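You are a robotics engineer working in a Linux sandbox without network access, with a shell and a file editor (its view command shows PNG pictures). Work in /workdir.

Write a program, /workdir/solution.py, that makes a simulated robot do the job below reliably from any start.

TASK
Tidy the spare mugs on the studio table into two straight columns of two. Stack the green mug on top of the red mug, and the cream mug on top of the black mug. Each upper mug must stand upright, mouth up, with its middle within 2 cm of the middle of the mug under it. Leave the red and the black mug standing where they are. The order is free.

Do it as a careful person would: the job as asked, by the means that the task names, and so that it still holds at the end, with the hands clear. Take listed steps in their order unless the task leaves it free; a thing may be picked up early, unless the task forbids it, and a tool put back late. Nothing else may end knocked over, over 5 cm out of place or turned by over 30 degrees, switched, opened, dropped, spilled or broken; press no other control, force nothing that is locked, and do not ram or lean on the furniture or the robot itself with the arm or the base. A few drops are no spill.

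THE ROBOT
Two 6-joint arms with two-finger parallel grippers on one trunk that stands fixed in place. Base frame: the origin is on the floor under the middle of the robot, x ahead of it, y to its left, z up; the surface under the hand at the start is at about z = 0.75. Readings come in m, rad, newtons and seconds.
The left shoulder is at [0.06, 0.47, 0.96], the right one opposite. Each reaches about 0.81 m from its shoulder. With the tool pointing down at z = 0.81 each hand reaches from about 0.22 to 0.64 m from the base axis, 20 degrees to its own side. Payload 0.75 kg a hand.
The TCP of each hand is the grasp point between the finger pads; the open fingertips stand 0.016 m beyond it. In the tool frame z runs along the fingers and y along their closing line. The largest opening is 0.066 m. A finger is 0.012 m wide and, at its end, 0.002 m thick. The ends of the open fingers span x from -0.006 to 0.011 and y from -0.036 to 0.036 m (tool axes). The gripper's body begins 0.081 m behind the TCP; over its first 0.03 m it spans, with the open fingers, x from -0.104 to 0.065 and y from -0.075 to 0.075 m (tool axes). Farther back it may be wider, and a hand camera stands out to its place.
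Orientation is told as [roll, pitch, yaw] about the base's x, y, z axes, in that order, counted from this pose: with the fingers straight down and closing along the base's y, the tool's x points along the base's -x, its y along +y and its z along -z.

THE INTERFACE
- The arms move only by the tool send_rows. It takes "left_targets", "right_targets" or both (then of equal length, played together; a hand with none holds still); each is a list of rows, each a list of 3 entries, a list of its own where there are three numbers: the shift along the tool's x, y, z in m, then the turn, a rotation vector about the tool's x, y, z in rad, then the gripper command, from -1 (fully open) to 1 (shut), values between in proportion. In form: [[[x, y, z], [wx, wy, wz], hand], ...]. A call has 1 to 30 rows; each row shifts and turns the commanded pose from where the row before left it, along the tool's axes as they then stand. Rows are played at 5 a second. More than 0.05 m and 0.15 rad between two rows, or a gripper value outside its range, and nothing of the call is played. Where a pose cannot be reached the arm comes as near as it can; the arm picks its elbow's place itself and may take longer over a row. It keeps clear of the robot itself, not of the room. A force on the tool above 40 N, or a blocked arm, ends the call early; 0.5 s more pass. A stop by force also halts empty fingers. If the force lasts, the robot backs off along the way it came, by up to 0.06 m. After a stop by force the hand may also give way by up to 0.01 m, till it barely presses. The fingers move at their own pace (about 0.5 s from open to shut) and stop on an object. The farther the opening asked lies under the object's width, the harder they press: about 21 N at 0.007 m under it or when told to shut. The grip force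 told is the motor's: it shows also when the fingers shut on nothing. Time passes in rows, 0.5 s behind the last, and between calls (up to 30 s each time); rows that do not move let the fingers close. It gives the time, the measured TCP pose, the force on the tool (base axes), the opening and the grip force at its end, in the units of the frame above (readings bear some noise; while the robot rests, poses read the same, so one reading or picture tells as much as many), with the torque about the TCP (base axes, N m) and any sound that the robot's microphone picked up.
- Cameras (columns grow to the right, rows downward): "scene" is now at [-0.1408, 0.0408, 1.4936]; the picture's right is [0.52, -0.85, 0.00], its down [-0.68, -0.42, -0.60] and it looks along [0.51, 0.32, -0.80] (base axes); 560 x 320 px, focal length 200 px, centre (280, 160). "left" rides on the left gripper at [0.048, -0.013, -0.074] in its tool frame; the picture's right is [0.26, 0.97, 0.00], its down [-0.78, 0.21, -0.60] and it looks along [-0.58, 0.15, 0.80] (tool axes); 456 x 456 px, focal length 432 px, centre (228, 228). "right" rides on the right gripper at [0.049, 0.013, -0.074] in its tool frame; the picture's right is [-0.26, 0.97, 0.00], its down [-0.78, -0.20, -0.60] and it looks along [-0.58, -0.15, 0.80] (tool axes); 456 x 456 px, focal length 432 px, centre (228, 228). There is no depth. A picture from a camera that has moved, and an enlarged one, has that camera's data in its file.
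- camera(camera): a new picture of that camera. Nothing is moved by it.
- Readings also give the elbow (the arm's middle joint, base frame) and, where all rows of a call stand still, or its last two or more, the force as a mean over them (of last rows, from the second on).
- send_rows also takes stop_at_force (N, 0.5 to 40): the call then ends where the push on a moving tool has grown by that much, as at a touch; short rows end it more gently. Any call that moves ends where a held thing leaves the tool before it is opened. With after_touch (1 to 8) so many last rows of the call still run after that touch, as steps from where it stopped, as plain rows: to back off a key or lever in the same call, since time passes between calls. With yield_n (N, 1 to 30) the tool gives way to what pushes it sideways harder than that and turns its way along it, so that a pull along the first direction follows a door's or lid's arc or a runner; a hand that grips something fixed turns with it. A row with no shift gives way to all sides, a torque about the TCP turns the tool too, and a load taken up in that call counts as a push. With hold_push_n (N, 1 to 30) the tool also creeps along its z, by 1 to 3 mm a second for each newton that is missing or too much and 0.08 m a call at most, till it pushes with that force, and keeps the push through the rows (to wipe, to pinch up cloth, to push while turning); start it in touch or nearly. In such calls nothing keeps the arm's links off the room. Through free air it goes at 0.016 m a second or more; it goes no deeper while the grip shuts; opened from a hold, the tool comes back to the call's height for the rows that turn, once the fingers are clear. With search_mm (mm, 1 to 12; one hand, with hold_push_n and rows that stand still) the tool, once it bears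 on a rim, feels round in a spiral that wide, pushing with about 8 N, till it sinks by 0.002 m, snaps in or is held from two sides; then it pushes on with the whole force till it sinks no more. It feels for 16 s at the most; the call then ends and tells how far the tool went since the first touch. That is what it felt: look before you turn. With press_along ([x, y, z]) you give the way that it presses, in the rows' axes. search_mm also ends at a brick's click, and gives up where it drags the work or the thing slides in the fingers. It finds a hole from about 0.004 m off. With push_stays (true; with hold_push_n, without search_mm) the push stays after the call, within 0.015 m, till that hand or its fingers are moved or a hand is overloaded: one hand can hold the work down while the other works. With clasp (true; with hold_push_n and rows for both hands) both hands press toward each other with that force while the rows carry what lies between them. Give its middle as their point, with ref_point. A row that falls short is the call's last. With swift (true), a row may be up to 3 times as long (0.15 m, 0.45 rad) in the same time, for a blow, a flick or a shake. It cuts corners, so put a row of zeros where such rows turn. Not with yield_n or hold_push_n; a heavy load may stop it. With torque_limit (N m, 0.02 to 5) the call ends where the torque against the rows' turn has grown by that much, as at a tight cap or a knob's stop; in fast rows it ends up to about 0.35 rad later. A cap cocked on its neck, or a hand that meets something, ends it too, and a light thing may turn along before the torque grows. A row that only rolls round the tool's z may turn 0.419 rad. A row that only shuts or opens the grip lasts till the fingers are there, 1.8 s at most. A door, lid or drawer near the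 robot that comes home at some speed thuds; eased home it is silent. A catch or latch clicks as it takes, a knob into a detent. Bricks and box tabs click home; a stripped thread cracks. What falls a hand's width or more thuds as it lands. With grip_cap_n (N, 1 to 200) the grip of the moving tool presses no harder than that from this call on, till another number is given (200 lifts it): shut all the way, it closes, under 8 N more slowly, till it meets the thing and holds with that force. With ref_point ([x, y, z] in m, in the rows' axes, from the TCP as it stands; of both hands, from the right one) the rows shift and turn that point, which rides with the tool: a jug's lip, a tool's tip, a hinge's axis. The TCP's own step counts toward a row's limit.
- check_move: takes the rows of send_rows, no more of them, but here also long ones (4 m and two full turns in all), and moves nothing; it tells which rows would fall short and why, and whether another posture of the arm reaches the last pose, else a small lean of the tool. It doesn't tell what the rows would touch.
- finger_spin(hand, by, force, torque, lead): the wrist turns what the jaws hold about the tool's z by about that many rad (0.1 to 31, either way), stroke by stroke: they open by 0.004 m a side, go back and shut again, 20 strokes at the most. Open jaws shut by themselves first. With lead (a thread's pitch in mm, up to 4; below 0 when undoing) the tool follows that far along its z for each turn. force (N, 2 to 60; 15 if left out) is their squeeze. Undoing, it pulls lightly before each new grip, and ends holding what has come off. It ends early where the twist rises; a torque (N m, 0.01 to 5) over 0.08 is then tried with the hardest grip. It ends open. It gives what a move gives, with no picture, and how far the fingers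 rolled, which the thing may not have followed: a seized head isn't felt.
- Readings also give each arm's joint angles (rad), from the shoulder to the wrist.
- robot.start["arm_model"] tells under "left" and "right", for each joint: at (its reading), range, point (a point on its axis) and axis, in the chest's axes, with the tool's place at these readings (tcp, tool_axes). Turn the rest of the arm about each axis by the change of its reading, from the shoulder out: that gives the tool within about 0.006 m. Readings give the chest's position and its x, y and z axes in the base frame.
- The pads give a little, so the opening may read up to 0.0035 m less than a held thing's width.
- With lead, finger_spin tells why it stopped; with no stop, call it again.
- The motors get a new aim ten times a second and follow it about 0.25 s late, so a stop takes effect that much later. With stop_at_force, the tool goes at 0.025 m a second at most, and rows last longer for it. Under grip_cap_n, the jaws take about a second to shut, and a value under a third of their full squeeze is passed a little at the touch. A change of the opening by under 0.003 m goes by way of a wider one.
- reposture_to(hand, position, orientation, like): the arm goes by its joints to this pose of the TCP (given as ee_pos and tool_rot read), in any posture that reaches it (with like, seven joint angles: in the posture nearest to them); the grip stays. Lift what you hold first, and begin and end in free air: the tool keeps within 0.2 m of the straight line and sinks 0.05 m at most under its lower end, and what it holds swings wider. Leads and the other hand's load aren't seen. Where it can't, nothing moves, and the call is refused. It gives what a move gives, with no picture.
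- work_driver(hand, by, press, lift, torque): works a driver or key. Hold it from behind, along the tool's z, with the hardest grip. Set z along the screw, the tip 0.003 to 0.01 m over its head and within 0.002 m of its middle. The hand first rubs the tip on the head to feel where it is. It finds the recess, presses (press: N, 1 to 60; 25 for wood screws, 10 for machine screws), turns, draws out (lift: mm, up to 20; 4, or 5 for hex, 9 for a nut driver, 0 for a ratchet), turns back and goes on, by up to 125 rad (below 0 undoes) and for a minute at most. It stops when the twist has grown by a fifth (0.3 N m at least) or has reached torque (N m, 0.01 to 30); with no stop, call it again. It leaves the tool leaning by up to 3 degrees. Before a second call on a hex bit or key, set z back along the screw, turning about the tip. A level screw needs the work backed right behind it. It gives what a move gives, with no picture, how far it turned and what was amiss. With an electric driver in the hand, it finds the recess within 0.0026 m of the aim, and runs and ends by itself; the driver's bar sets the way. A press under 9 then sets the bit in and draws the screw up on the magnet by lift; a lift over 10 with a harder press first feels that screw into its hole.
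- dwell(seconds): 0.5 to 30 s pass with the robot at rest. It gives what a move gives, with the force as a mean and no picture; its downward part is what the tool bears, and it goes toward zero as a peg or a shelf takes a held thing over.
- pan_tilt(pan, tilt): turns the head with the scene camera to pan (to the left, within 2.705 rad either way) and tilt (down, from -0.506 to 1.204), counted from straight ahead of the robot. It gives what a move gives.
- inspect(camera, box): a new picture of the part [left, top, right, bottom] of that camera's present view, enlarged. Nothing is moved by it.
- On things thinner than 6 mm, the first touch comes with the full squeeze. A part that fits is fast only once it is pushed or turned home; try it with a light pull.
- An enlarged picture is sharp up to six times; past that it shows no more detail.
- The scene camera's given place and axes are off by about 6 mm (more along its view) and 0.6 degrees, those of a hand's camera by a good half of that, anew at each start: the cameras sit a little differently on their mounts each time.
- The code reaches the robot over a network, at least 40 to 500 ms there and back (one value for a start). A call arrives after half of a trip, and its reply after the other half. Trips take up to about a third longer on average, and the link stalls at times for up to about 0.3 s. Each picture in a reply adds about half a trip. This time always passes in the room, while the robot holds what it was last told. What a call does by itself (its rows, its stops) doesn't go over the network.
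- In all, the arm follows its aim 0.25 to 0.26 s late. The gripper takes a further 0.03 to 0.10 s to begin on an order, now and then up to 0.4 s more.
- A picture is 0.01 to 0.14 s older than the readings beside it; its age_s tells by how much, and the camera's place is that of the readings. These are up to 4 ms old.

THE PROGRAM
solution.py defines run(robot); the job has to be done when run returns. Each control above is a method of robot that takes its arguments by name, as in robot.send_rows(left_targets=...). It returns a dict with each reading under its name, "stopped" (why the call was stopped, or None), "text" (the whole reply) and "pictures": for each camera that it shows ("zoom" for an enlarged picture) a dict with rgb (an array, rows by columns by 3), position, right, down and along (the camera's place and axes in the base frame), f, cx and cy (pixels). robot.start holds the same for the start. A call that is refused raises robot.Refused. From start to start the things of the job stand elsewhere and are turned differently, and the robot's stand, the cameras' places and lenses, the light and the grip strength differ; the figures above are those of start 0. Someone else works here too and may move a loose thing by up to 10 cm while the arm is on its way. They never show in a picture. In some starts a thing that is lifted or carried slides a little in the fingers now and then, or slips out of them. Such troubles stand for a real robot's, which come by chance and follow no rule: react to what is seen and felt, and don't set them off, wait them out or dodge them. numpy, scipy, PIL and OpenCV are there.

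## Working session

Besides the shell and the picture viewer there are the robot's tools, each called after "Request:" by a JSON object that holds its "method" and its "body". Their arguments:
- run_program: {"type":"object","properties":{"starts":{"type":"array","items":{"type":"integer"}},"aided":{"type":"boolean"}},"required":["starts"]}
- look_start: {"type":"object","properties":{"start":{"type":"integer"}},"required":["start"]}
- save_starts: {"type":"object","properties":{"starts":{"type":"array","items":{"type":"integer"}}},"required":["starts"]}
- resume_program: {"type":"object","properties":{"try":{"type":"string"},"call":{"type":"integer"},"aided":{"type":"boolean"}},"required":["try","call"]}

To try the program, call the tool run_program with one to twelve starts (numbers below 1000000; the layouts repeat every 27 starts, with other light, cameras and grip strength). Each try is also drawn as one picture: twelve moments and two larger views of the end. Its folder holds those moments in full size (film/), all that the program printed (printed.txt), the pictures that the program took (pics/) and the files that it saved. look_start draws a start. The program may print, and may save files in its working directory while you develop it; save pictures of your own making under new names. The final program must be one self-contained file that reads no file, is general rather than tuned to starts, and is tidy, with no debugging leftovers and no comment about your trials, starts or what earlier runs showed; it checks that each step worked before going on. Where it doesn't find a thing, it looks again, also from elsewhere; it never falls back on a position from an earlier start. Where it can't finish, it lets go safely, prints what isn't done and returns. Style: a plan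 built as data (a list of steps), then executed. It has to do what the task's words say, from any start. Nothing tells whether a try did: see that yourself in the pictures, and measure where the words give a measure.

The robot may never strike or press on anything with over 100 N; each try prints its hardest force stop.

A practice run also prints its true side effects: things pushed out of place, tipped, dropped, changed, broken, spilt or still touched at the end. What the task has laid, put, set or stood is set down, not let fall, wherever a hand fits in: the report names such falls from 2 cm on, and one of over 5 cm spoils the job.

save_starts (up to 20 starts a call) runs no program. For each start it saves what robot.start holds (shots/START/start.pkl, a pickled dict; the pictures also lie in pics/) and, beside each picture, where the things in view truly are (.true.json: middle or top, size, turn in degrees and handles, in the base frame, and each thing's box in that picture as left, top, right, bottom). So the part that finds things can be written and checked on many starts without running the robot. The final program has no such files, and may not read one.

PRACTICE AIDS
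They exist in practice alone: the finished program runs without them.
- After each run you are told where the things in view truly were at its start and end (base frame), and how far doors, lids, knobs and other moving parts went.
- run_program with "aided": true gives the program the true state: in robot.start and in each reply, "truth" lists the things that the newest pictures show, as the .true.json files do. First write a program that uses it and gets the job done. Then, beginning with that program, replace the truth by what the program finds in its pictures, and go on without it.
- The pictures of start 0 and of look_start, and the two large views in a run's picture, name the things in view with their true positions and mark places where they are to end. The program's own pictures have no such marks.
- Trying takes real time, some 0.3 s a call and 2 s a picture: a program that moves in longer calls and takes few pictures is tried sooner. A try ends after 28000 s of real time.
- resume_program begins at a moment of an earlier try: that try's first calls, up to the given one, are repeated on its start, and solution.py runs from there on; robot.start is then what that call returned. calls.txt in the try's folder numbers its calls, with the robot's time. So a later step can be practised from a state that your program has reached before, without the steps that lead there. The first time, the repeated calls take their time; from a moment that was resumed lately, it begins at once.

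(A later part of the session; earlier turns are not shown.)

View /workdir/view/sheet0.png

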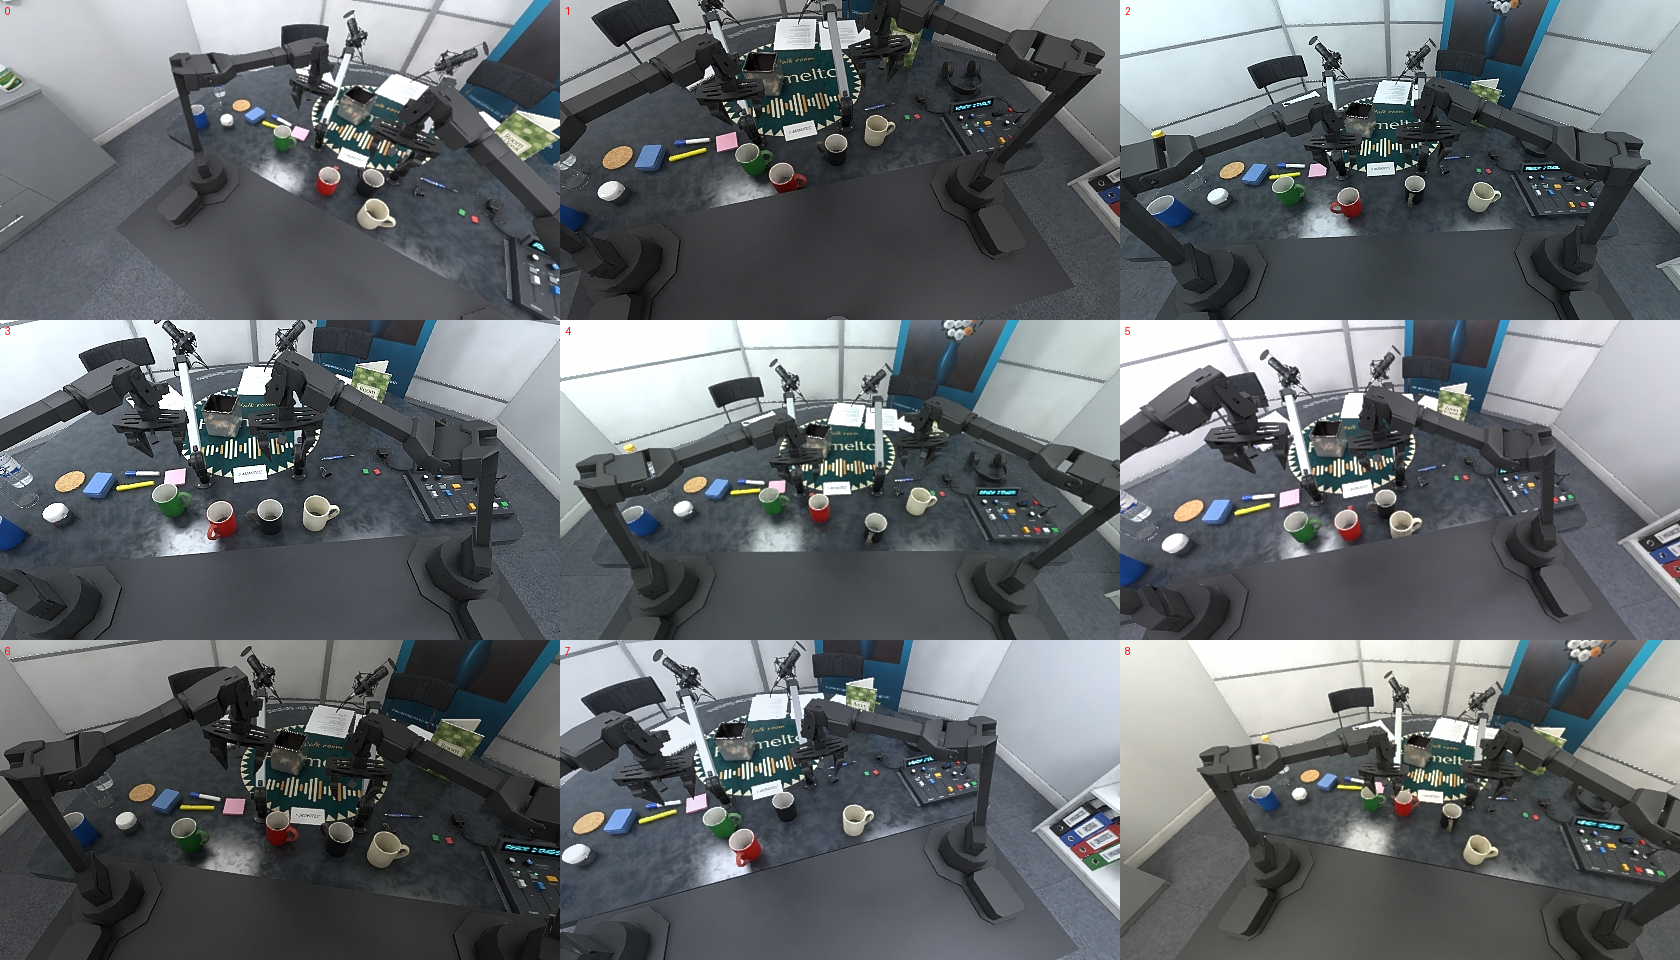

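View /workdir/view/sheet2.png

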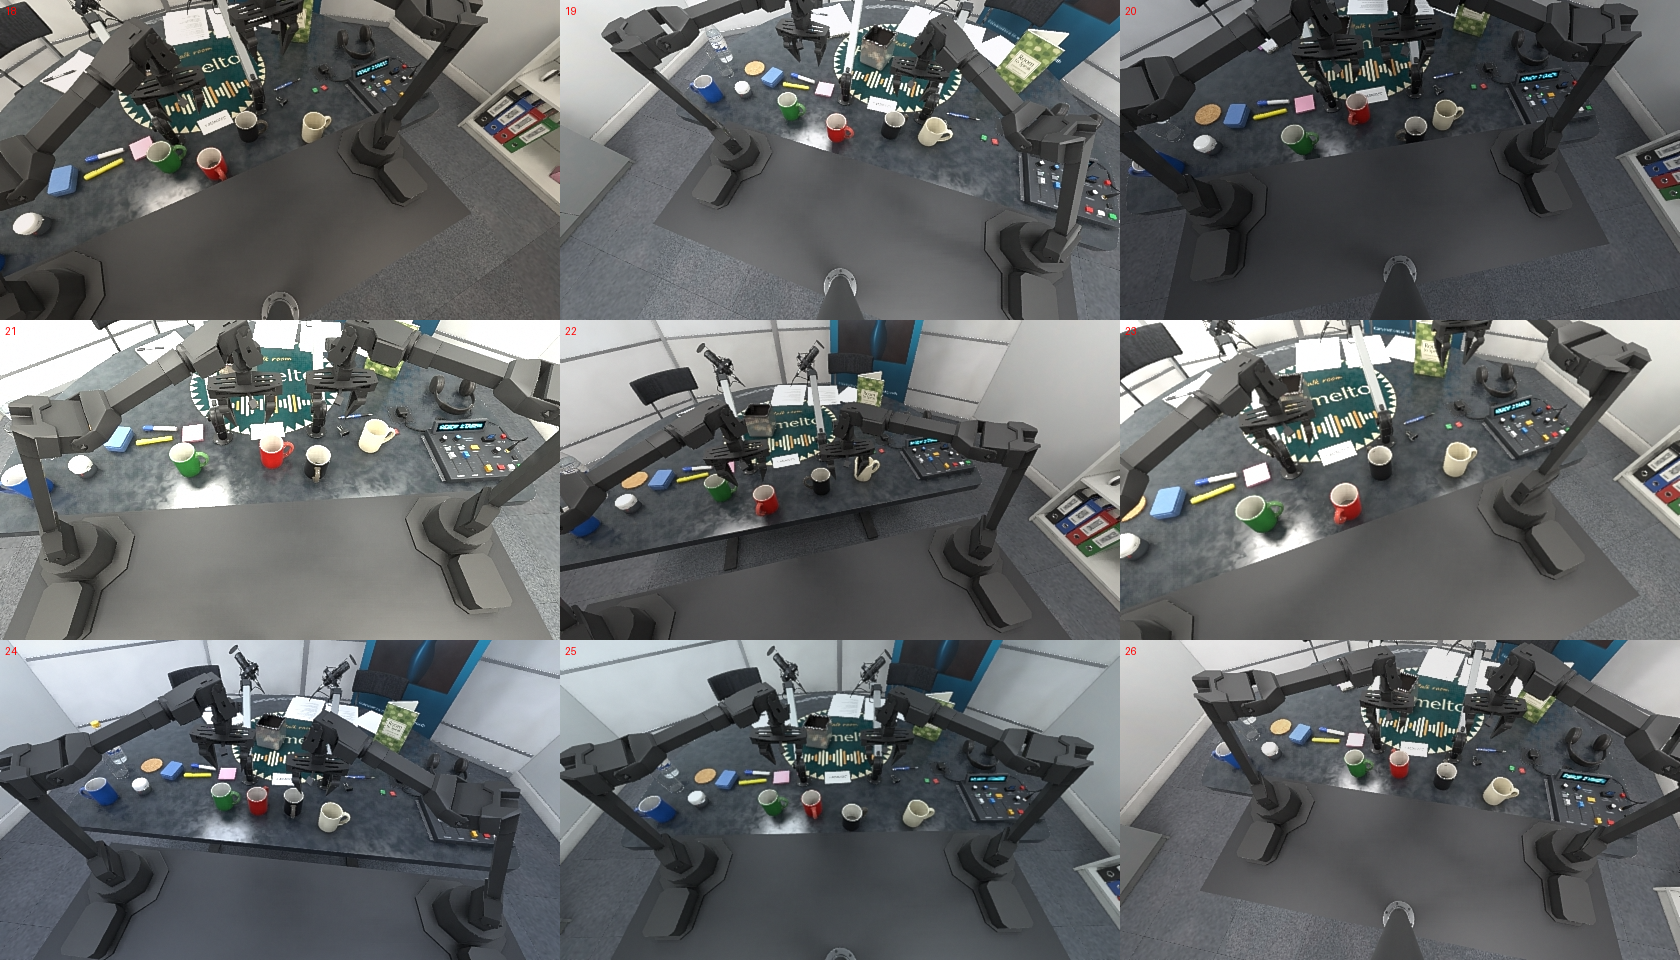

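```bash
cd /workdir; cat > solution.py <<'EOF'
import numpy as np, os, pickle, time
from scipy.spatial.transform import Rotation as Rot
R0=np.diag([-1.,1,-1])
def pose(r,h): return np.array(r[h+'_ee_pos']), Rot.from_euler('xyz',r[h+'_tool_rot']).as_matrix()@R0
def rows(p0,Ra,p1,Rb,g,step=0.03):
    rv=Rot.from_matrix(Ra.T@Rb).as_rotvec()
    n=int(max(1,np.ceil(np.linalg.norm(p1-p0)/step),np.ceil(np.linalg.norm(rv)/0.12)))
    out=[]
    for i in range(n):
        Ri=Ra@Rot.from_rotvec(rv*i/n).as_matrix()
        out.append([(Ri.T@(p1-p0)/n).tolist(),(rv/n).tolist(),g])
    return out
def run(robot):
    print(os.getcwd(), os.listdir('.'), os.path.exists('/workdir/shots'))
    s=robot.start
    print([k for k in s])
    print(s['truth'])
    r=robot.inspect(camera='scene',box=[305,155,405,235])
    print(r['text']); print({k:{a:(b if a!='rgb' else b.shape) for a,b in p.items()} for k,p in r['pictures'].items()})
    print(list(r))
    r=robot.pan_tilt(pan=0,tilt=0.9)
    print(r['text'], list(r['pictures']))
    p,R=pose(s,'left')
    for i in range(3):
        r=robot.send_rows(left_targets=[[[0,0,0],[0,0,0],-1]])
        print(r['clock'],r['left_ee_pos'],r['left_tool_rot'],r['left_wrist_force'],list(r['pictures']))
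    print(r['text'])
    for tgt,e in [([0.38,0.35,0.98],[0,0,0]),([0.40,0.39,0.90],[0,0,0]),([0.38,0.35,0.98],[0,0,0]),([0.30,0.10,0.98],[0,0,0]),([0.30,0.10,0.98],[0,0,-1.2]),([0.30,0.10,0.98],[0,0,0])]:
        p1=np.array(tgt);R1=Rot.from_euler('xyz',e).as_matrix()@R0
        r=robot.send_rows(left_targets=rows(p,R,p1,R1,-1)); p,R=p1,R1
        print(tgt,e,r['clock'],r['left_ee_pos'],r['left_tool_rot'],r['left_wrist_force'],r['left_joint angles'],r['stopped'],list(r['pictures']))
        r=robot.camera(camera='left')
        print('   ',r['clock'],r.get('left_ee_pos'),r.get('left_tool_rot'))
    print(r['text'])
    r=robot.camera(camera='scene')
    print(robot.check_move(left_targets=[[[0.5,0,0],[0,0,0],-1]]))
EOF
```

```text
(no output)
```

Request:
{"method": "run_program", "body": {"starts": [0], "aided": true}}

```text
start 0: the program crashed; ended at 5 s after 7 calls; force stops 0; side effects: none; picture: runs/003_start0/film.png
truly, at the start (base frame, m): mug middle [0.418, 0.353, 0.797], turned -90.0 degrees; mug middle [0.331, 0.093, 0.797], turned -6.0 degrees; mug middle [0.273, -0.116, 0.797], turned -90.0 degrees; mug middle [0.404, -0.036, 0.797], turned 57.0 degrees; guest boom swivel middle [0.504, 0.221, 0.847], turned to -0.0 degrees (shut 0.0, open 40.0); host boom swivel middle [0.514, -0.137, 0.847], turned to -0.0 degrees (shut 0.0, open 40.0); sticky notes middle [0.53, 0.335, 0.755], turned -84.0 degrees; highlighter middle [0.502, 0.469, 0.758], turned 8.0 degrees; index card middle [0.53, 0.05, 0.75], its own corners [[0.489, 0.111, 0.75], [0.495, -0.016, 0.75], [0.571, -0.012, 0.75], [0.565, 0.115, 0.75]], 100% lying open; guest boom arm middle [0.76, 0.266, 0.948], turned to -0.0 degrees (shut 0.0, open 45.0); marker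 pen middle [0.56, 0.46, 0.758], turned -5.0 degrees; highlighter cap middle [0.496, 0.516, 0.759], turned 8.0 degrees; binder clip middle [0.51, -0.24, 0.758], turned -70.0 degrees
truly, at the end (base frame, m): mug middle [0.418, 0.353, 0.797], turned -90.0 degrees; mug middle [0.331, 0.093, 0.797], turned -6.0 degrees; mug middle [0.273, -0.116, 0.797], turned -90.0 degrees; mug middle [0.404, -0.036, 0.797], turned 57.0 degrees; guest boom swivel middle [0.504, 0.221, 0.847], turned to -0.0 degrees (shut 0.0, open 40.0); sticky notes middle [0.53, 0.335, 0.755], turned -84.0 degrees; highlighter middle [0.502, 0.469, 0.758], turned 8.0 degrees; highlighter cap middle [0.496, 0.516, 0.759], turned 8.0 degrees; marker pen middle [0.56, 0.46, 0.758], turned -5.0 degrees; marker pen cap middle [0.565, 0.507, 0.759], turned -5.0 degrees; host boom swivel middle [0.514, -0.137, 0.847], turned to -0.0 degrees (shut 0.0, open 40.0); sponge middle [0.51, 0.6, 0.766]; dial middle [0.38, 0.68, 0.798], turned to 0.0 degrees (shut 0.0, open 355.0); kitchen timer middle [0.38, 0.68, 0.767], turned -80.0 degrees; guest boom arm middle [0.76, 0.266, 0.948], turned to -0.0 degrees (shut 0.0, open 45.0); index card middle [0.53, 0.05, 0.75], its own corners [[0.489, 0.111, 0.75], [0.495, -0.016, 0.75], [0.571, -0.012, 0.75], [0.565, 0.115, 0.75]], 100% lying open
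truly, parts that move: guest boom swivel turns from 0 (shut) to 40 (open) degrees: -0 at the start, -0 to -0 on the way, -0 at the end; host boom swivel turns from 0 (shut) to 40 (open) degrees: -0 at the start, -0 to -0 on the way, -0 at the end; guest boom arm turns from 0 (shut) to 45 (open) degrees: -0 at the start, -0 to -0 on the way, -0 at the end; dial turns from 0 (shut) to 355 (open) degrees: 0 at the start, 0 to 0 on the way, 0 at the end
gb': (320, 560, 3)}}
['stopped', 'text', '4.00 times; it has an f, cx and cy of its own', 'truth', 'pictures']
clock: 1.5
left_ee_pos: [0.384, 0.2472, 1.0466]
left_tool_rot: [0.007, 0.007, 0.0]
left_wrist_force: [0.9, 0.5, -0.2]
left_ft_torque: [-0.04, 0.06, 0.02]
left_gripper_width: 0.066
left_grip_force: 0.0
left_joint angles: [0.602, 0.12, 0.0, 1.464, 0.0, 1.567, 0.6]
left_elbow: [0.1407, 0.4168, 1.2487]
right_ee_pos: [0.2873, -0.0395, 1.0665]
right_tool_rot: [-0.012, 0.007, 0.0]
right_wrist_force: [2.9, 8.4, 4.8]
right_ft_torque: [-0.35, 0.17, 0.02]
right_gripper_width: 0.0661
right_grip_force: 0.1
right_joint angles: [1.086, 0.513, 0.0, 0.808, 0.0, 1.834, 1.084]
right_elbow: [0.1512, -0.2946, 1.1923]
chest position: [-0.0002, -0.0001, 0.9599]
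chest axes: [[1.0, 0.0, 0.0], [0.0, 1.0, 0.0], [0.0, 0.0, 1.0]]
head pan, tilt: [0.002, 0.901] []
2.3 [0.384, 0.2472, 1.0466] [0.007, 0.007, 0.0] [-0.4, 0.3, 0.6] []
3.0 [0.384, 0.2472, 1.0466] [0.007, 0.007, 0.0] [1.0, 0.0, -0.2] []
3.8 [0.384, 0.2472, 1.0465] [0.007, 0.007, 0.0] [-0.1, -1.1, -0.4] []
clock: 3.8
left_ee_pos: [0.384, 0.2472, 1.0465]
left_tool_rot: [0.007, 0.007, 0.0]
left_wrist_force: [-0.1, -1.1, -0.4]
left_mean force: [0.3, 0.16, 0.16]
left_ft_torque: [-0.04, 0.05, -0.01]
left_gripper_width: 0.066
left_grip_force: 0.1
left_joint angles: [0.602, 0.12, 0.0, 1.464, 0.0, 1.567, 0.6]
left_elbow: [0.1407, 0.4168, 1.2487]
right_ee_pos: [0.2873, -0.0395, 1.0663]
right_tool_rot: [-0.012, 0.007, 0.0]
right_wrist_force: [3.6, 5.7, 4.0]
right_mean force: [3.17, 6.14, 4.44]
right_ft_torque: [-0.32, 0.19, -0.02]
right_gripper_width: 0.0661
right_grip_force: 0.1
right_joint angles: [1.086, 0.513, 0.0, 0.81, 0.0, 1.834, 1.084]
right_elbow: [0.1512, -0.2946, 1.1923]
left joints allow a turn about the tool's z of: [3.665, -2.443]
chest position: [-0.0002, -0.0001, 0.9599]
chest axes: [[1.0, 0.0, 0.0], [0.0, 1.0, 0.0], [0.0, 0.0, 1.0]]
head pan, tilt: [0.002, 0.901]
[0.38, 0.35, 0.98] [0, 0, 0] 5.3 [0.3805, 0.3489, 0.9759] [0.005, 0.025, 0.002] [14.0, -6.1, 2.3] [0.36, 0.0, 0.0, 1.855, 0.003, 1.311, 0.36] None []
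Traceback (most recent call last):
  File "solution.py", line 33, in run
    print('   ',r['clock'],r.get('left_ee_pos'),r.get('left_tool_rot'))
                ~^^^^^^^^^
KeyError: 'clock'
```

```bash
cd /workdir; ls -R runs | head -50; head -c 1500 runs/003_start0/printed.txt; echo; cat runs/003_start0/calls.txt | cut -c1-200; sed -i "s/print('   ',r\['clock'\],r.get('left_ee_pos'),r.get('left_tool_rot'))/pass/; s/^    print(s\['truth'\])//" solution.py
```

```text
runs:
003_start0

runs/003_start0:
calls.txt
film
film.png
pics
printed.txt
solution.py

runs/003_start0/film:
00_0s.png
01_0s.png
02_0s.png
03_5s.png
04_5s.png
05_5s.png
06_5s.png
07_5s.png
08_5s.png
09_5s.png
10_5s.png
11_5s.png

runs/003_start0/pics:
000_left.json
000_left.png
000_right.json
000_right.png
000_scene.json
000_scene.png
001_zoom.json
001_zoom.png
008_left.json
008_left.png
/workdir/runs/003_start0 ['.link', 'solution.py', 'printed.txt', 'pics'] True
['stopped', 'text', 'clock', 'left_ee_pos', 'left_tool_rot', 'left_wrist_force', 'left_ft_torque', 'left_gripper_width', 'left_grip_force', 'left_joint angles', 'left_elbow', 'right_ee_pos', 'right_tool_rot', 'right_wrist_force', 'right_ft_torque', 'right_gripper_width', 'right_grip_force', 'right_joint angles', 'right_elbow', 'chest position', 'chest axes', 'head pan, tilt', 'truth', 'pictures', 'arm_model']
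[{'name': 'mug', 'centre': [0.418, 0.353, 0.797], 'size': [0.116, 0.078, 0.095], 'yaw': -90.0, 'tilt': 0, 'foot_top_z': [0.75, 0.845], 'handles': [[0.418, 0.299, 0.805]]}, {'name': 'mug', 'centre': [0.331, 0.093, 0.797], 'size': [0.116, 0.078, 0.095], 'yaw': -6.0, 'tilt': 0, 'foot_top_z': [0.75, 0.845], 'handles': [[0.384, 0.088, 0.805]]}, {'name': 'mug', 'centre': [0.273, -0.116, 0.797], 'size': [0.116, 0.078, 0.095], 'yaw': -90.0, 'tilt': 0, 'foot_top_z': [0.75, 0.845], 'handles': [[0.273, -0.17, 0.805]]}, {'name': 'mug', 'centre': [0.404, -0.036, 0.797], 'size': [0.116, 0.078, 0.095], 'yaw': 57.0, 'tilt': 0, 'foot_top_z': [0.75, 0.845], 'handles': [[0.433, 0.009, 0.805]]}, {'name': 'guest boom swivel', 'centre': [0.504, 0.221, 0.847], 'moves': 'turns', 'axis': [0.0, 0.0, 1.0], 'pivot': [0.505, 0.22, 0.75], 'now': -0.0, 'shut_open': [0.0, 40.0]}, {'name': 'host boom swivel', 'centre': [0.514, -0.137, 0.847], 'moves': 'turns', 'axis': [0.0, 0.0, 1.0], 'pivot': [0.515, -0.138, 0.75], 'now': -0.
1 0.1 s inspect
2 1.5 s pan_tilt
3 2.3 s send_rows
4 3.0 s send_rows
5 3.8 s send_rows
6 5.3 s send_rows
7 5.4 s camera
```

Request:
{"method": "run_program", "body": {"starts": [0], "aided": true}}

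```text
start 0: the program ran to its end; ended at 16 s after 19 calls; force stops 0; side effects: none; picture: runs/004_start0/film.png
truly, at the start (base frame, m): mug middle [0.418, 0.353, 0.797], turned -90.0 degrees; mug middle [0.331, 0.093, 0.797], turned -6.0 degrees; mug middle [0.273, -0.116, 0.797], turned -90.0 degrees; mug middle [0.404, -0.036, 0.797], turned 57.0 degrees; guest boom swivel middle [0.504, 0.221, 0.847], turned to -0.0 degrees (shut 0.0, open 40.0); host boom swivel middle [0.514, -0.137, 0.847], turned to -0.0 degrees (shut 0.0, open 40.0); sticky notes middle [0.53, 0.335, 0.755], turned -84.0 degrees; highlighter middle [0.502, 0.469, 0.758], turned 8.0 degrees; index card middle [0.53, 0.05, 0.75], its own corners [[0.489, 0.111, 0.75], [0.495, -0.016, 0.75], [0.571, -0.012, 0.75], [0.565, 0.115, 0.75]], 100% lying open; guest boom arm middle [0.76, 0.266, 0.948], turned to -0.0 degrees (shut 0.0, open 45.0); marker pen middle [0.56, 0.46, 0.758], turned -5.0 degrees; highlighter cap middle [0.496, 0.516, 0.759], turned 8.0 degrees; binder clip middle [0.51, -0.24, 0.758], turned -70.0 degrees
truly, at the end (base frame, m): mug middle [0.418, 0.353, 0.797], turned -90.0 degrees; mug middle [0.331, 0.093, 0.797], turned -6.0 degrees; mug middle [0.273, -0.116, 0.797], turned -90.0 degrees; mug middle [0.404, -0.036, 0.797], turned 57.0 degrees; guest boom swivel middle [0.504, 0.221, 0.847], turned to -0.0 degrees (shut 0.0, open 40.0); index card middle [0.53, 0.05, 0.75], its own corners [[0.489, 0.111, 0.75], [0.495, -0.016, 0.75], [0.571, -0.012, 0.75], [0.565, 0.115, 0.75]], 100% lying open; host boom swivel middle [0.514, -0.137, 0.847], turned to -0.0 degrees (shut 0.0, open 40.0); sticky notes middle [0.53, 0.335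, 0.755], turned -84.0 degrees; binder clip middle [0.51, -0.24, 0.758], turned -70.0 degrees
truly, parts that move: guest boom swivel turns from 0 (shut) to 40 (open) degrees: -0 at the start, -0 to -0 on the way, -0 at the end; host boom swivel turns from 0 (shut) to 40 (open) degrees: -0 at the start, -0 to -0 on the way, -0 at the end; guest boom arm turns from 0 (shut) to 45 (open) degrees: -0 at the start, -0 to -0 on the way, -0 at the end; dial turns from 0 (shut) to 355 (open) degrees: 0 at the start, 0 to 0 on the way, 0 at the end
42, -0.003, 1.407, 0.993] None []
[0.3, 0.1, 0.98] [0, 0, -1.2] 13.4 [0.301, 0.1009, 0.9834] [0.005, -0.004, -1.19] [-4.7, 7.8, 0.2] [0.995, 0.293, 0.0, 1.435, -0.005, 1.41, -0.195] None []
[0.3, 0.1, 0.98] [0, 0, 0] 16.0 [0.3008, 0.1002, 0.9831] [-0.002, -0.011, -0.002] [0.8, 1.2, 2.6] [0.997, 0.293, 0.0, 1.435, -0.007, 1.407, 0.997] None []
taken
{'stopped': None, 'text': "left hand would fall short: row 1 (row 1: the arm would meet the robot's body; short by 0.028 m and 0.0 rad; no clear posture reaches the last pose from here; it does with the tool turned by [-0.262, 0.0, 0.0] rad about the base axes)", 'left hand would fall short': "row 1 (row 1: the arm would meet the robot's body; short by 0.028 m and 0.0 rad; no clear posture reaches the last pose from here; it does with the tool turned by [-0.262, 0.0, 0.0] rad about the base axes)", 'truth': [{'name': 'mug', 'centre': [0.418, 0.353, 0.797], 'size': [0.116, 0.078, 0.095], 'yaw': -90.0, 'tilt': 0, 'foot_top_z': [0.75, 0.845], 'handles': [[0.418, 0.299, 0.805]]}, {'name': 'mug', 'centre': [0.331, 0.093, 0.797], 'size': [0.116, 0.078, 0.095], 'yaw': -6.0, 'tilt': 0, 'foot_top_z': [0.75, 0.845], 'handles': [[0.384, 0.088, 0.805]]}, {'name': 'mug', 'centre': [0.273, -0.116, 0.797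], 'size': [0.116, 0.078, 0.095], 'yaw': -90.0, 'tilt': 0, 'foot_top_z': [0.75, 0.845], 'handles': [[0.273, -0.17, 0.805]]}, {'name': 'mug', 'centre': [0.404, -0.036, 0.797], 'size': [0.116, 0.078, 0.095], 'yaw': 57.0, 'tilt': 0, 'foot_top_z': [0.75, 0.845], 'handles': [[0.433, 0.009, 0.805]]}, {'name': 'guest boom swivel', 'centre': [0.504, 0.221, 0.847], 'moves': 'turns', 'axis': [0.0, 0.0, 1.0], 'pivot': [0.505, 0.22, 0.75], 'now': -0.0, 'shut_open': [0.0, 40.0]}, {'name': 'index card', 'centre': [0.53, 0.05, 0.75], 'corners': [[0.571, -0.012, 0.75], [0.565, 0.115, 0.75], [0.489, 0.111, 0.75], [0.495, -0.016, 0.75]], 'top_z': 0.75, 'own_corners': [[0.489, 0.111, 0.75], [0.495, -0.016, 0.75], [0.571, -0.012, 0.75], [0.565, 0.115, 0.75]], 'lies_open': 1.0}, {'name': 'host boom swivel', 'centre': [0.514, -0.137, 0.847], 'moves': 'turns', 'axis': [0.0, 0.0, 1.0], 'pivot': [0.515, -0.138, 0.75], 'now': -0.0, 'shut_open': [0.0, 40.0]}, {'name': 'sticky notes', 'centre': [0.53, 0.335, 0.755], 'size': [0.076, 0.076, 0.01], 'yaw': -84.0, 'tilt': 0, 'foot_top_z': [0.75, 0.76]}, {'name': 'binder clip', 'centre': [0.51, -0.24, 0.758], 'size': [0.032, 0.053, 0.017], 'yaw': -70.0, 'tilt': 0, 'foot_top_z': [0.75, 0.767]}], 'pictures': {}}
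```

```bash
cd /workdir; grep -n '^\[0\.' runs/004_start0/printed.txt | cut -c1-250; ls runs/004_start0/pics; cat runs/004_start0/pics/001_zoom.json; python3 -c "
from PIL import Image
import glob
fs=sorted(glob.glob('runs/004_start0/pics/*left.png'))[1:]
im=Image.new('RGB',(456*3,456*2))
for i,f in enumerate(fs[:6]): im.paste(Image.open(f),(456*(i%3),456*(i//3)))
im.save('view/a.png'); print(Image.open('runs/004_start0/pics/001_zoom.png').size)"
```

```text
52:[0.38, 0.35, 0.98] [0, 0, 0] 5.4 [0.3805, 0.3497, 0.9749] [0.005, 0.021, 0.002] [14.0, -6.3, 2.3] [0.358, -0.002, 0.0, 1.861, 0.003, 1.304, 0.358] None []
53:[0.4, 0.39, 0.9] [0, 0, 0] 6.9 [0.4006, 0.3878, 0.9066] [-0.007, -0.015, -0.002] [0.5, -1.2, 5.7] [0.234, 0.089, 0.0, 1.995, 0.005, 1.04, 0.23] None []
54:[0.38, 0.35, 0.98] [0, 0, 0] 8.3 [0.3796, 0.3513, 0.9704] [0.004, 0.025, 0.002] [1.9, 0.5, -7.9] [0.353, 0.0, 0.0, 1.874, 0.005, 1.292, 0.353] None []
55:[0.3, 0.1, 0.98] [0, 0, 0] 10.8 [0.3012, 0.1028, 0.983] [0.0, -0.005, 0.002] [-8.6, 12.8, -5.1] [0.991, 0.288, 0.0, 1.442, -0.003, 1.407, 0.993] None []
56:[0.3, 0.1, 0.98] [0, 0, -1.2] 13.4 [0.301, 0.1009, 0.9834] [0.005, -0.004, -1.19] [-4.7, 7.8, 0.2] [0.995, 0.293, 0.0, 1.435, -0.005, 1.41, -0.195] None []
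57:[0.3, 0.1, 0.98] [0, 0, 0] 16.0 [0.3008, 0.1002, 0.9831] [-0.002, -0.011, -0.002] [0.8, 1.2, 2.6] [0.997, 0.293, 0.0, 1.435, -0.007, 1.407, 0.997] None []
000_left.json
000_left.png
000_right.json
000_right.png
000_scene.json
000_scene.png
001_zoom.json
001_zoom.png
008_left.json
008_left.png
010_left.json
010_left.png
012_left.json
012_left.png
015_left.json
015_left.png
017_left.json
017_left.png
020_left.json
020_left.png
021_scene.json
021_scene.png
{"position": [-0.1408, 0.0408, 1.4936], "right": [0.5247, -0.8513, 0.0], "down": [-0.6795, -0.4188, -0.6024], "along": [0.5128, 0.3161, -0.7982], "f": 801.7, "cx": -20.0, "cy": 20.0, "age_s": 0.022}(560, 320)
```

View /workdir/view/a.png

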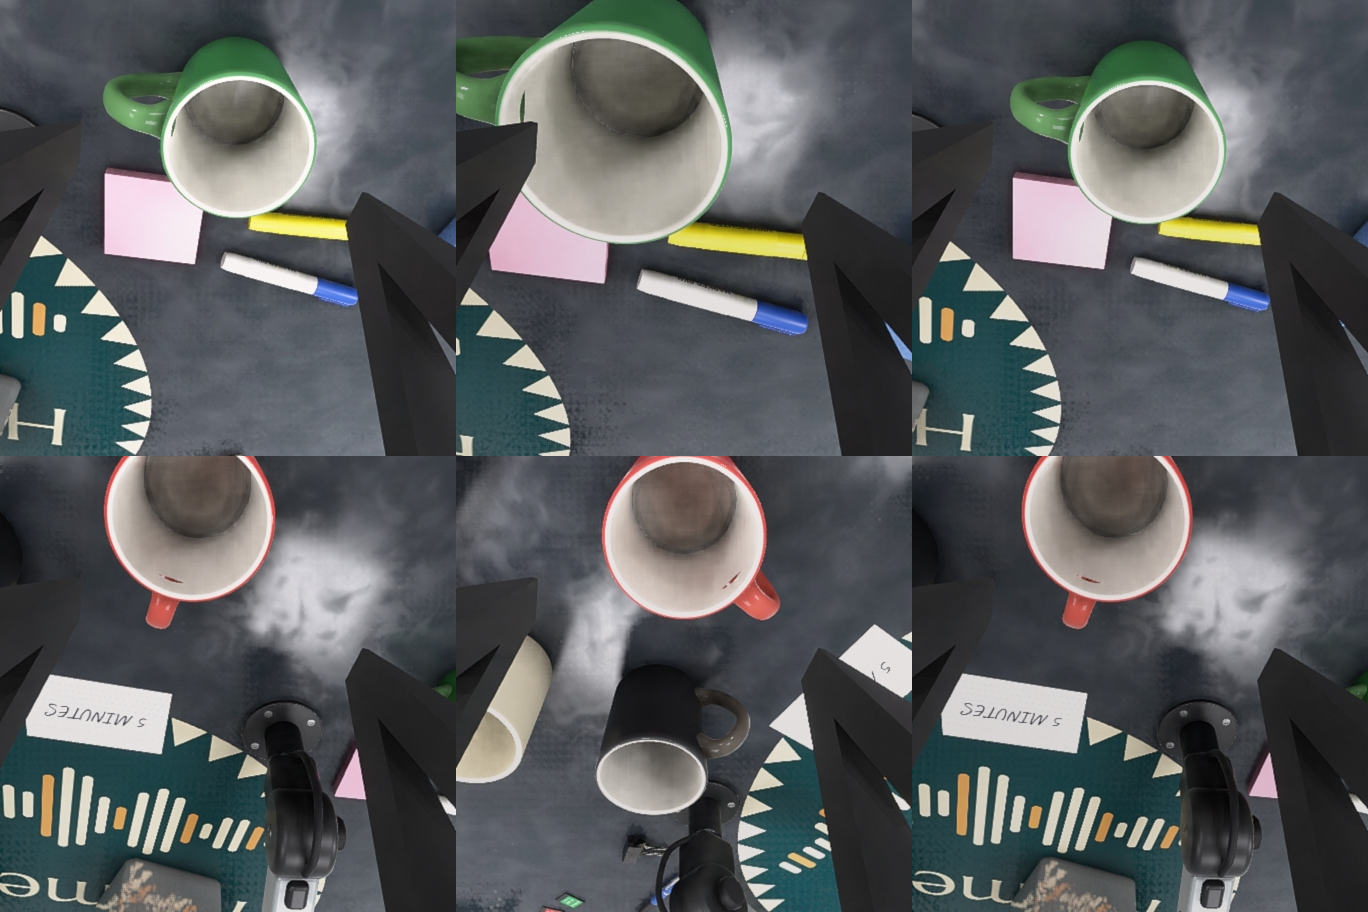

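View /workdir/runs/004_start0/pics/001_zoom.png

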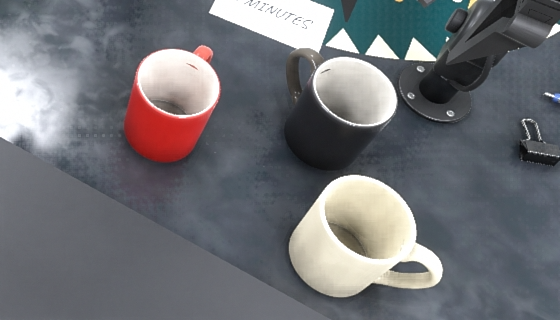

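View /workdir/runs/004_start0/film.png

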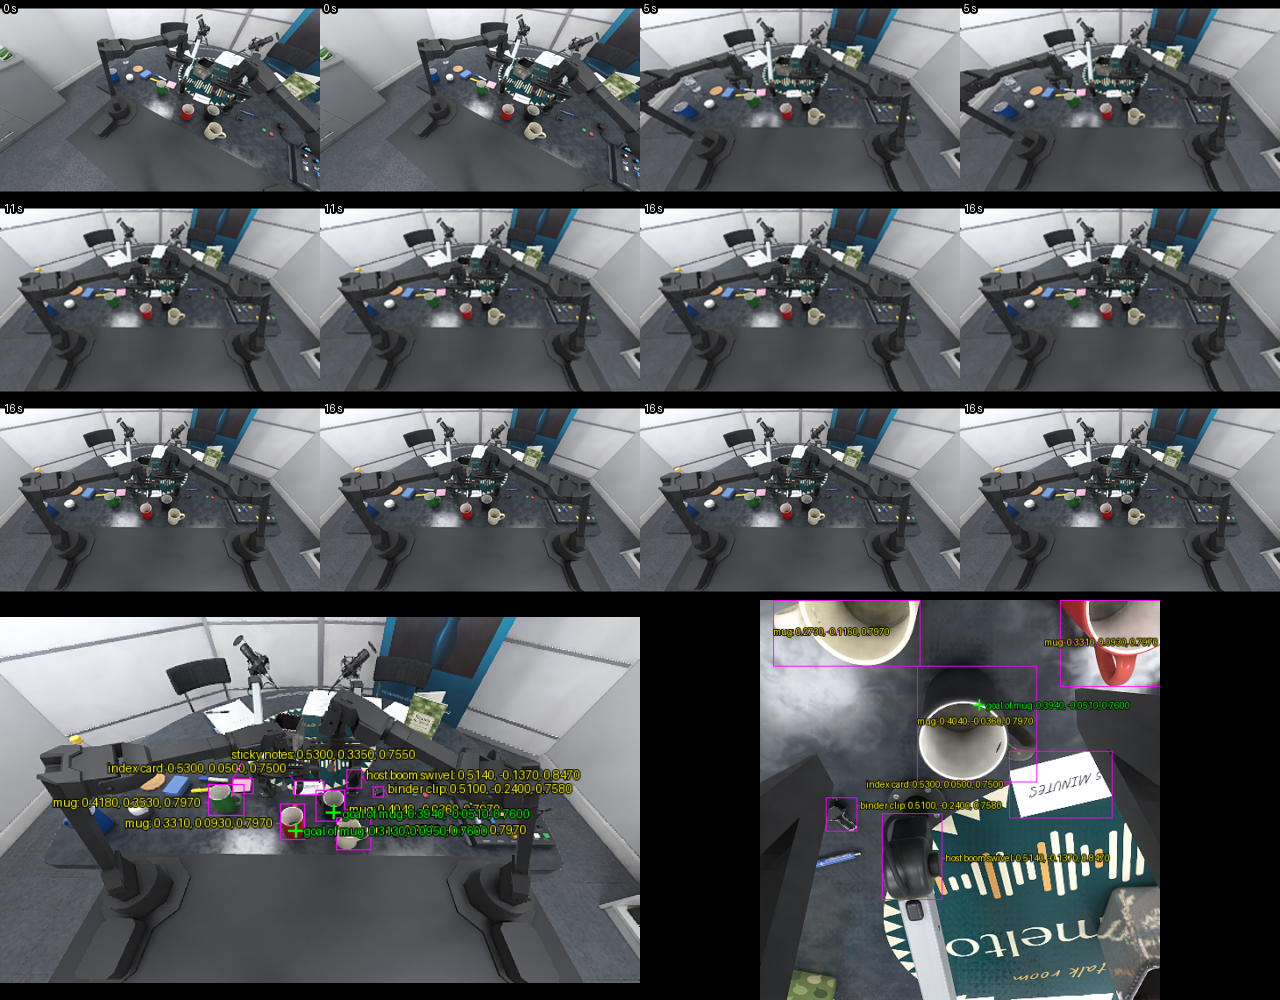

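```bash
cd /workdir; mkdir -p dev; cat > dev/lib.py <<'EOF'
import numpy as np, pickle
from scipy.spatial.transform import Rotation as Rot
R0=np.diag([-1.,1,-1])
np.set_printoptions(precision=4,suppress=True,linewidth=200)
def pose(r,h): return np.array(r[h+'_ee_pos']), Rot.from_euler('xyz',r[h+'_tool_rot']).as_matrix()@R0
def E(e): return Rot.from_euler('xyz',e).as_matrix()@R0
def rows(p0,Ra,p1,Rb,g,step=0.03):
    rv=Rot.from_matrix(Ra.T@Rb).as_rotvec()
    n=int(max(1,np.ceil(np.linalg.norm(p1-p0)/step),np.ceil(np.linalg.norm(rv)/0.12)))
    out=[]
    for i in range(n):
        Ri=Ra@Rot.from_rotvec(rv*i/n).as_matrix()
        out.append([(Ri.T@(p1-p0)/n).tolist(),(rv/n).tolist(),g])
    return out
class Log:
    def __init__(s,robot):
        s.r=robot; s.start=robot.start; s.Refused=robot.Refused; s.n=0
        s.f=open('log.pkl','wb'); pickle.dump(('start',{},robot.start),s.f)
    def note(s,*a): pickle.dump(('note',a,{}),s.f); s.f.flush()
    def __getattr__(s,k):
        def f(**kw):
            r=getattr(s.r,k)(**kw); pickle.dump((k,kw,r),s.f); s.f.flush(); return r
        return f
def load(d):
    f=open(d+'/log.pkl','rb'); o=[]
    while True:
        try: o.append(pickle.load(f))
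        except EOFError: return o
def axis(t):
    a=np.radians(t['yaw']); return np.array(t['centre'])-0.0188*np.array([np.cos(a),np.sin(a),0])
def mugs(r): return [t for t in r.get('truth',[]) if t['name']=='mug']
def near(r,p): return min(mugs(r),key=lambda t:np.linalg.norm(axis(t)-p))
def proj(c,P):
    d=np.asarray(P)-c['position']; z=d@c['along']
    return np.stack([c['cx']+c['f']*(d@c['right'])/z,c['cy']+c['f']*(d@c['down'])/z],-1)
def zoom(robot,c,P,k=6):
    u,v=proj(c,P); w,h=280/k,160/k
    u=np.clip(u,w,560-w);v=np.clip(v,h,320-h)
    return robot.inspect(camera='scene',box=[float(u-w),float(v-h),float(u+w),float(v+h)])
class Arm:
    def __init__(s,robot,h):
        s.r=robot;s.h=h;s.p,s.R=pose(robot.start,h);s.g=-1
    def go(s,p=None,R=None,g=None,step=0.03,**kw):
        p=s.p if p is None else np.array(p,float);R=s.R if R is None else R
        if g is not None:s.g=g
        rr=rows(s.p,s.R,p,R,s.g,step)
        for i in range(0,len(rr),30):
            r=s.r.send_rows(**{s.h+'_targets':rr[i:i+30]},**kw)
        s.p,s.R=p,R; h=s.h
        print('go',p,'->',r[h+'_ee_pos'],r[h+'_tool_rot'],'F',r[h+'_wrist_force'],'w',r[h+'_gripper_width'],r[h+'_grip_force'],r['stopped'],r['clock'])
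        return r
EOF
cat > solution.py <<'EOF'
import sys; sys.path.insert(0,'/workdir/dev')
from lib import *
def run(robot):
    robot=Log(robot); s=robot.start
    robot.pan_tilt(pan=0.3,tilt=0.9)
    r=robot.camera(camera='scene'); sc=r['pictures']['scene']
    G=axis(near(r,[0.418,0.37,0.8])); B=axis(near(r,[0.31,0.09,0.8]))
    a=Arm(robot,'left'); b=Arm(robot,'right')
    b.go([0.3,-0.25,1.05])
    def look(P):
        robot.camera(camera='left'); r=zoom(robot,sc,P); t=near(r,P); print('   T',axis(t),t['yaw'],t['tilt'],t['foot_top_z'],t['centre']); return t
    off=np.array([0,0.037,0])
    a.go([G[0],G[1]+0.037,0.90],E([0,0,0]),g=-0.3); look(G+[0,0,0.05])
    a.go([G[0],G[1]+0.037,0.825],step=0.01); look(G+[0,0,0.05])
    a.go(g=1); look(G+[0,0,0.05])
    a.go(a.p+[0,0,0.03],step=0.01);look(G+[0,0,0.05])
    a.go(a.p+[0,0,0.11],step=0.02);t=look(G+[0,0,0.15])
    a.go([B[0],B[1]+0.037,a.p[2]],step=0.02);t=look(B+[0,0,0.12])
    d=B-axis(t);d[2]=0
    a.go(a.p+d+[0,0,-0.015],step=0.005);t=look(B+[0,0,0.12])
    for i in range(10):
        r=a.go(a.p+[0,0,-0.005],step=0.0025); t=near(r,B+[0,0,0.12]); print('   T',axis(t),t['yaw'],t['tilt'],t['foot_top_z'])
    look(B+[0,0,0.12])
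    a.go(g=0);look(B+[0,0,0.12])
    a.go(a.p+[0,0,0.1],step=0.01);look(B+[0,0,0.12])
    print('done')
EOF
```

```text
(no output)
```

Request:
{"method": "run_program", "body": {"starts": [0], "aided": true}}

```text
start 0: the program ran to its end; ended at 32 s after 42 calls; force stops 0; side effects: mug was dropped, not set down; picture: runs/005_start0/film.png
truly, at the start (base frame, m): mug middle [0.418, 0.353, 0.797], turned -90.0 degrees; mug middle [0.331, 0.093, 0.797], turned -6.0 degrees; mug middle [0.273, -0.116, 0.797], turned -90.0 degrees; mug middle [0.404, -0.036, 0.797], turned 57.0 degrees; guest boom swivel middle [0.504, 0.221, 0.847], turned to -0.0 degrees (shut 0.0, open 40.0); host boom swivel middle [0.514, -0.137, 0.847], turned to -0.0 degrees (shut 0.0, open 40.0); sticky notes middle [0.53, 0.335, 0.755], turned -84.0 degrees; highlighter middle [0.502, 0.469, 0.758], turned 8.0 degrees; index card middle [0.53, 0.05, 0.75], its own corners [[0.489, 0.111, 0.75], [0.495, -0.016, 0.75], [0.571, -0.012, 0.75], [0.565, 0.115, 0.75]], 100% lying open; guest boom arm middle [0.76, 0.266, 0.948], turned to -0.0 degrees (shut 0.0, open 45.0); marker pen middle [0.56, 0.46, 0.758], turned -5.0 degrees; highlighter cap middle [0.496, 0.516, 0.759], turned 8.0 degrees; binder clip middle [0.51, -0.24, 0.758], turned -70.0 degrees
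truly, at the end (base frame, m): mug middle [0.402, 0.364, 0.797], turned -129.0 degrees; mug middle [0.331, 0.093, 0.797], turned -6.0 degrees; mug middle [0.273, -0.116, 0.797], turned -90.0 degrees; mug middle [0.404, -0.036, 0.797], turned 57.0 degrees; highlighter middle [0.502, 0.469, 0.758], turned 8.0 degrees; guest boom swivel middle [0.504, 0.221, 0.847], turned to -0.0 degrees (shut 0.0, open 40.0); highlighter cap middle [0.496, 0.516, 0.759], turned 8.0 degrees; sticky notes middle [0.53, 0.335, 0.755], turned -84.0 degrees; marker pen middle [0.56, 0.46, 0.758], turned -5.0 degrees; marker pen cap middle [0.565, 0.507, 0.759], turned -5.0 degrees; sponge middle [0.51, 0.6, 0.766]; host boom swivel middle [0.514, -0.137, 0.847], turned to -0.0 degrees (shut 0.0, open 40.0); dial middle [0.38, 0.68, 0.798], turned to 0.0 degrees (shut 0.0, open 355.0); kitchen timer middle [0.38, 0.68, 0.767], turned -80.0 degrees; binder clip middle [0.51, -0.24, 0.758], turned -70.0 degrees; guest boom arm middle [0.76, 0.266, 0.948], turned to -0.0 degrees (shut 0.0, open 45.0)
truly, parts that move: guest boom swivel turns from 0 (shut) to 40 (open) degrees: -0 at the start, -0 to -0 on the way, -0 at the end; host boom swivel turns from 0 (shut) to 40 (open) degrees: -0 at the start, -0 to -0 on the way, -0 at the end; guest boom arm turns from 0 (shut) to 45 (open) degrees: -0 at the start, -0 to -0 on the way, -0 at the end; dial turns from 0 (shut) to 355 (open) degrees: 0 at the start, 0 to 0 on the way, 0 at the end
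.0 16.5 stopped in row 2 (left hand): the held thing left the tool; the commanded pose is now the measured one 13.9
   T [0.3123 0.095  0.797 ] -6.0 0 [0.75, 0.845] [0.331, 0.093, 0.797]
go [0.3123 0.132  0.95  ] -> [0.4165, 0.4067, 0.9452] [-0.007, 0.011, -0.003] F [0.6, -0.2, 6.0] w 0.0 16.7 None 15.4
   T [0.3123 0.095  0.797 ] -6.0 0 [0.75, 0.845] [0.331, 0.093, 0.797]
go [0.3123 0.132  0.945 ] -> [0.4168, 0.4072, 0.9402] [-0.007, 0.011, -0.003] F [0.5, -0.6, 5.8] w 0.0 16.7 None 16.8
   T [0.3123 0.095  0.797 ] -6.0 0 [0.75, 0.845]
go [0.3123 0.132  0.94  ] -> [0.4161, 0.4073, 0.935] [-0.007, 0.011, -0.003] F [1.1, -1.5, 6.7] w 0.0 16.5 None 17.9
   T [0.3123 0.095  0.797 ] -6.0 0 [0.75, 0.845]
go [0.3123 0.132  0.935 ] -> [0.4164, 0.4071, 0.9295] [-0.007, 0.011, -0.003] F [0.5, -0.7, 6.4] w 0.0 16.6 None 19.1
   T [0.3123 0.095  0.797 ] -6.0 0 [0.75, 0.845]
go [0.3123 0.132  0.93  ] -> [0.4168, 0.4069, 0.9243] [-0.007, 0.011, -0.003] F [1.1, -0.9, 5.4] w 0.0 16.3 None 20.3
   T [0.3123 0.095  0.797 ] -6.0 0 [0.75, 0.845]
go [0.3123 0.132  0.925 ] -> [0.4163, 0.407, 0.9187] [-0.007, 0.011, -0.003] F [1.6, 0.6, 6.0] w 0.0 16.5 None 21.5
   T [0.3123 0.095  0.797 ] -6.0 0 [0.75, 0.845]
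go [0.3123 0.132  0.92  ] -> [0.4162, 0.407, 0.914] [-0.007, 0.011, -0.003] F [1.2, 0.0, 6.4] w 0.0 16.3 None 22.6
   T [0.3123 0.095  0.797 ] -6.0 0 [0.75, 0.845]
go [0.3123 0.132  0.915 ] -> [0.4162, 0.407, 0.9095] [-0.007, 0.011, -0.003] F [0.9, -0.1, 5.4] w 0.0 17.0 None 23.8
   T [0.3123 0.095  0.797 ] -6.0 0 [0.75, 0.845]
go [0.3123 0.132  0.91  ] -> [0.4163, 0.4072, 0.9039] [-0.007, 0.011, -0.003] F [1.1, -0.7, 6.2] w 0.0 16.7 None 24.9
   T [0.3123 0.095  0.797 ] -6.0 0 [0.75, 0.845]
go [0.3123 0.132  0.905 ] -> [0.4157, 0.4072, 0.8989] [-0.007, 0.011, -0.003] F [0.9, -0.2, 5.9] w 0.0 16.2 None 26.3
   T [0.3123 0.095  0.797 ] -6.0 0 [0.75, 0.845]
go [0.3123 0.132  0.9   ] -> [0.4165, 0.4072, 0.8934] [-0.007, 0.011, -0.003] F [0.7, -0.2, 6.0] w 0.0 16.8 None 27.5
   T [0.3123 0.095  0.797 ] -6.0 0 [0.75, 0.845]
   T [0.3123 0.095  0.797 ] -6.0 0 [0.75, 0.845] [0.331, 0.093, 0.797]
go [0.3123 0.132  0.9   ] -> [0.4164, 0.4072, 0.8933] [-0.007, 0.011, -0.003] F [-0.4, -1.0, -0.3] w 0.0328 0.0 None 29.1
   T [0.3123 0.095  0.797 ] -6.0 0 [0.75, 0.845] [0.331, 0.093, 0.797]
go [0.3123 0.132  1.    ] -> [0.4154, 0.4073, 0.9771] [-0.002, 0.052, -0.006] F [3.6, -1.2, -7.8] w 0.0328 0.0 None 31.8
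   T [0.3123 0.095  0.797 ] -6.0 0 [0.75, 0.845] [0.331, 0.093, 0.797]
done
```

```bash
cd /workdir; head -16 runs/005_start0/printed.txt | cut -c1-250; cat > dev/sheet.py <<'EOF'
import sys,glob,os
from PIL import Image, ImageDraw
def sheet(fs,out,cols=4,h=320):
    ims=[Image.open(f).convert('RGB') for f in fs]
    ims=[i.resize((int(i.width*h/i.height),h)) for i in ims]
    rows=[ims[i:i+cols] for i in range(0,len(ims),cols)]
    W=max(sum(i.width for i in r) for r in rows)
    im=Image.new('RGB',(W,h*len(rows)));k=0
    for j,r in enumerate(rows):
        x=0
        for i in r:
            ImageDraw.Draw(i).text((3,3),os.path.basename(fs[k]),fill='yellow');k+=1
            im.paste(i,(x,j*h));x+=i.width
    im.save(out)
if __name__=='__main__':
    fs=sorted(glob.glob(sys.argv[1]+'/pics/*.png')); a,b=int(sys.argv[2]),int(sys.argv[3])
    sheet(fs[a:b],'/workdir/view/a.png',int(sys.argv[4]) if len(sys.argv)>4 else 4,int(sys.argv[5]) if len(sys.argv)>5 else 280)
EOF
python3 dev/sheet.py runs/005_start0 4 16
```

```text
go [ 0.3  -0.25  1.05] -> [0.302, -0.2483, 1.0477] [-0.012, 0.017, 0.002] F [11.3, 10.2, 6.0] w 0.0661 0.1 None 3.6
go [0.418  0.4088 0.9   ] -> [0.4208, 0.407, 0.9069] [-0.007, -0.011, 0.0] F [1.2, -0.7, 6.1] w 0.043 0.0 None 5.8
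   T [0.418  0.3718 0.797 ] -90.0 0 [0.75, 0.845] [0.418, 0.353, 0.797]
go [0.418  0.4088 0.825 ] -> [0.4206, 0.4076, 0.8311] [-0.008, -0.012, 0.004] F [2.4, 0.1, 7.6] w 0.043 0.2 None 8.1
   T [0.4056 0.4397 0.797 ] -95.0 0 [0.75, 0.845] [0.404, 0.421, 0.797]
go [0.418  0.4088 0.825 ] -> [0.4204, 0.4074, 0.8305] [-0.007, -0.012, 0.002] F [-1.6, -0.5, 7.0] w 0.0051 20.5 None 9.4
   T [0.4195 0.4456 0.798 ] -124.0 0 [0.75, 0.845] [0.409, 0.43, 0.798]
go [0.418  0.4088 0.855 ] -> [0.4118, 0.4086, 0.8415] [-0.004, 0.033, -0.002] F [1.8, 0.4, -13.9] w 0.0047 20.6 None 10.9
   T [0.409  0.4459 0.809 ] -122.0 2 [0.759, 0.858] [0.399, 0.43, 0.809]
go [0.418  0.4088 0.965 ] -> [0.4158, 0.4084, 0.9533] [-0.005, 0.026, -0.002] F [2.0, -1.1, -8.7] w 0.0 16.4 None 12.9
   T [0.4128 0.3786 0.798 ] -129.0 1 [0.75, 0.846] [0.401, 0.364, 0.798]
go [0.3123 0.132  0.965 ] -> [0.4155, 0.4059, 0.9563] [-0.007, 0.019, -0.005] F [2.0, -0.6, 3.6] w 0.0 16.5 stopped in row 2 (left hand): the held thing left the tool; the commanded pose is now the measured one 13.9
   T [0.3123 0.095  0.797 ] -6.0 0 [0.75, 0.845] [0.331, 0.093, 0.797]
go [0.3123 0.132  0.95  ] -> [0.4165, 0.4067, 0.9452] [-0.007, 0.011, -0.003] F [0.6, -0.2, 6.0] w 0.0 16.7 None 15.4
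   T [0.3123 0.095  0.797 ] -6.0 0 [0.75, 0.845] [0.331, 0.093, 0.797]
go [0.3123 0.132  0.945 ] -> [0.4168, 0.4072, 0.9402] [-0.007, 0.011, -0.003] F [0.5, -0.6, 5.8] w 0.0 16.7 None 16.8
```

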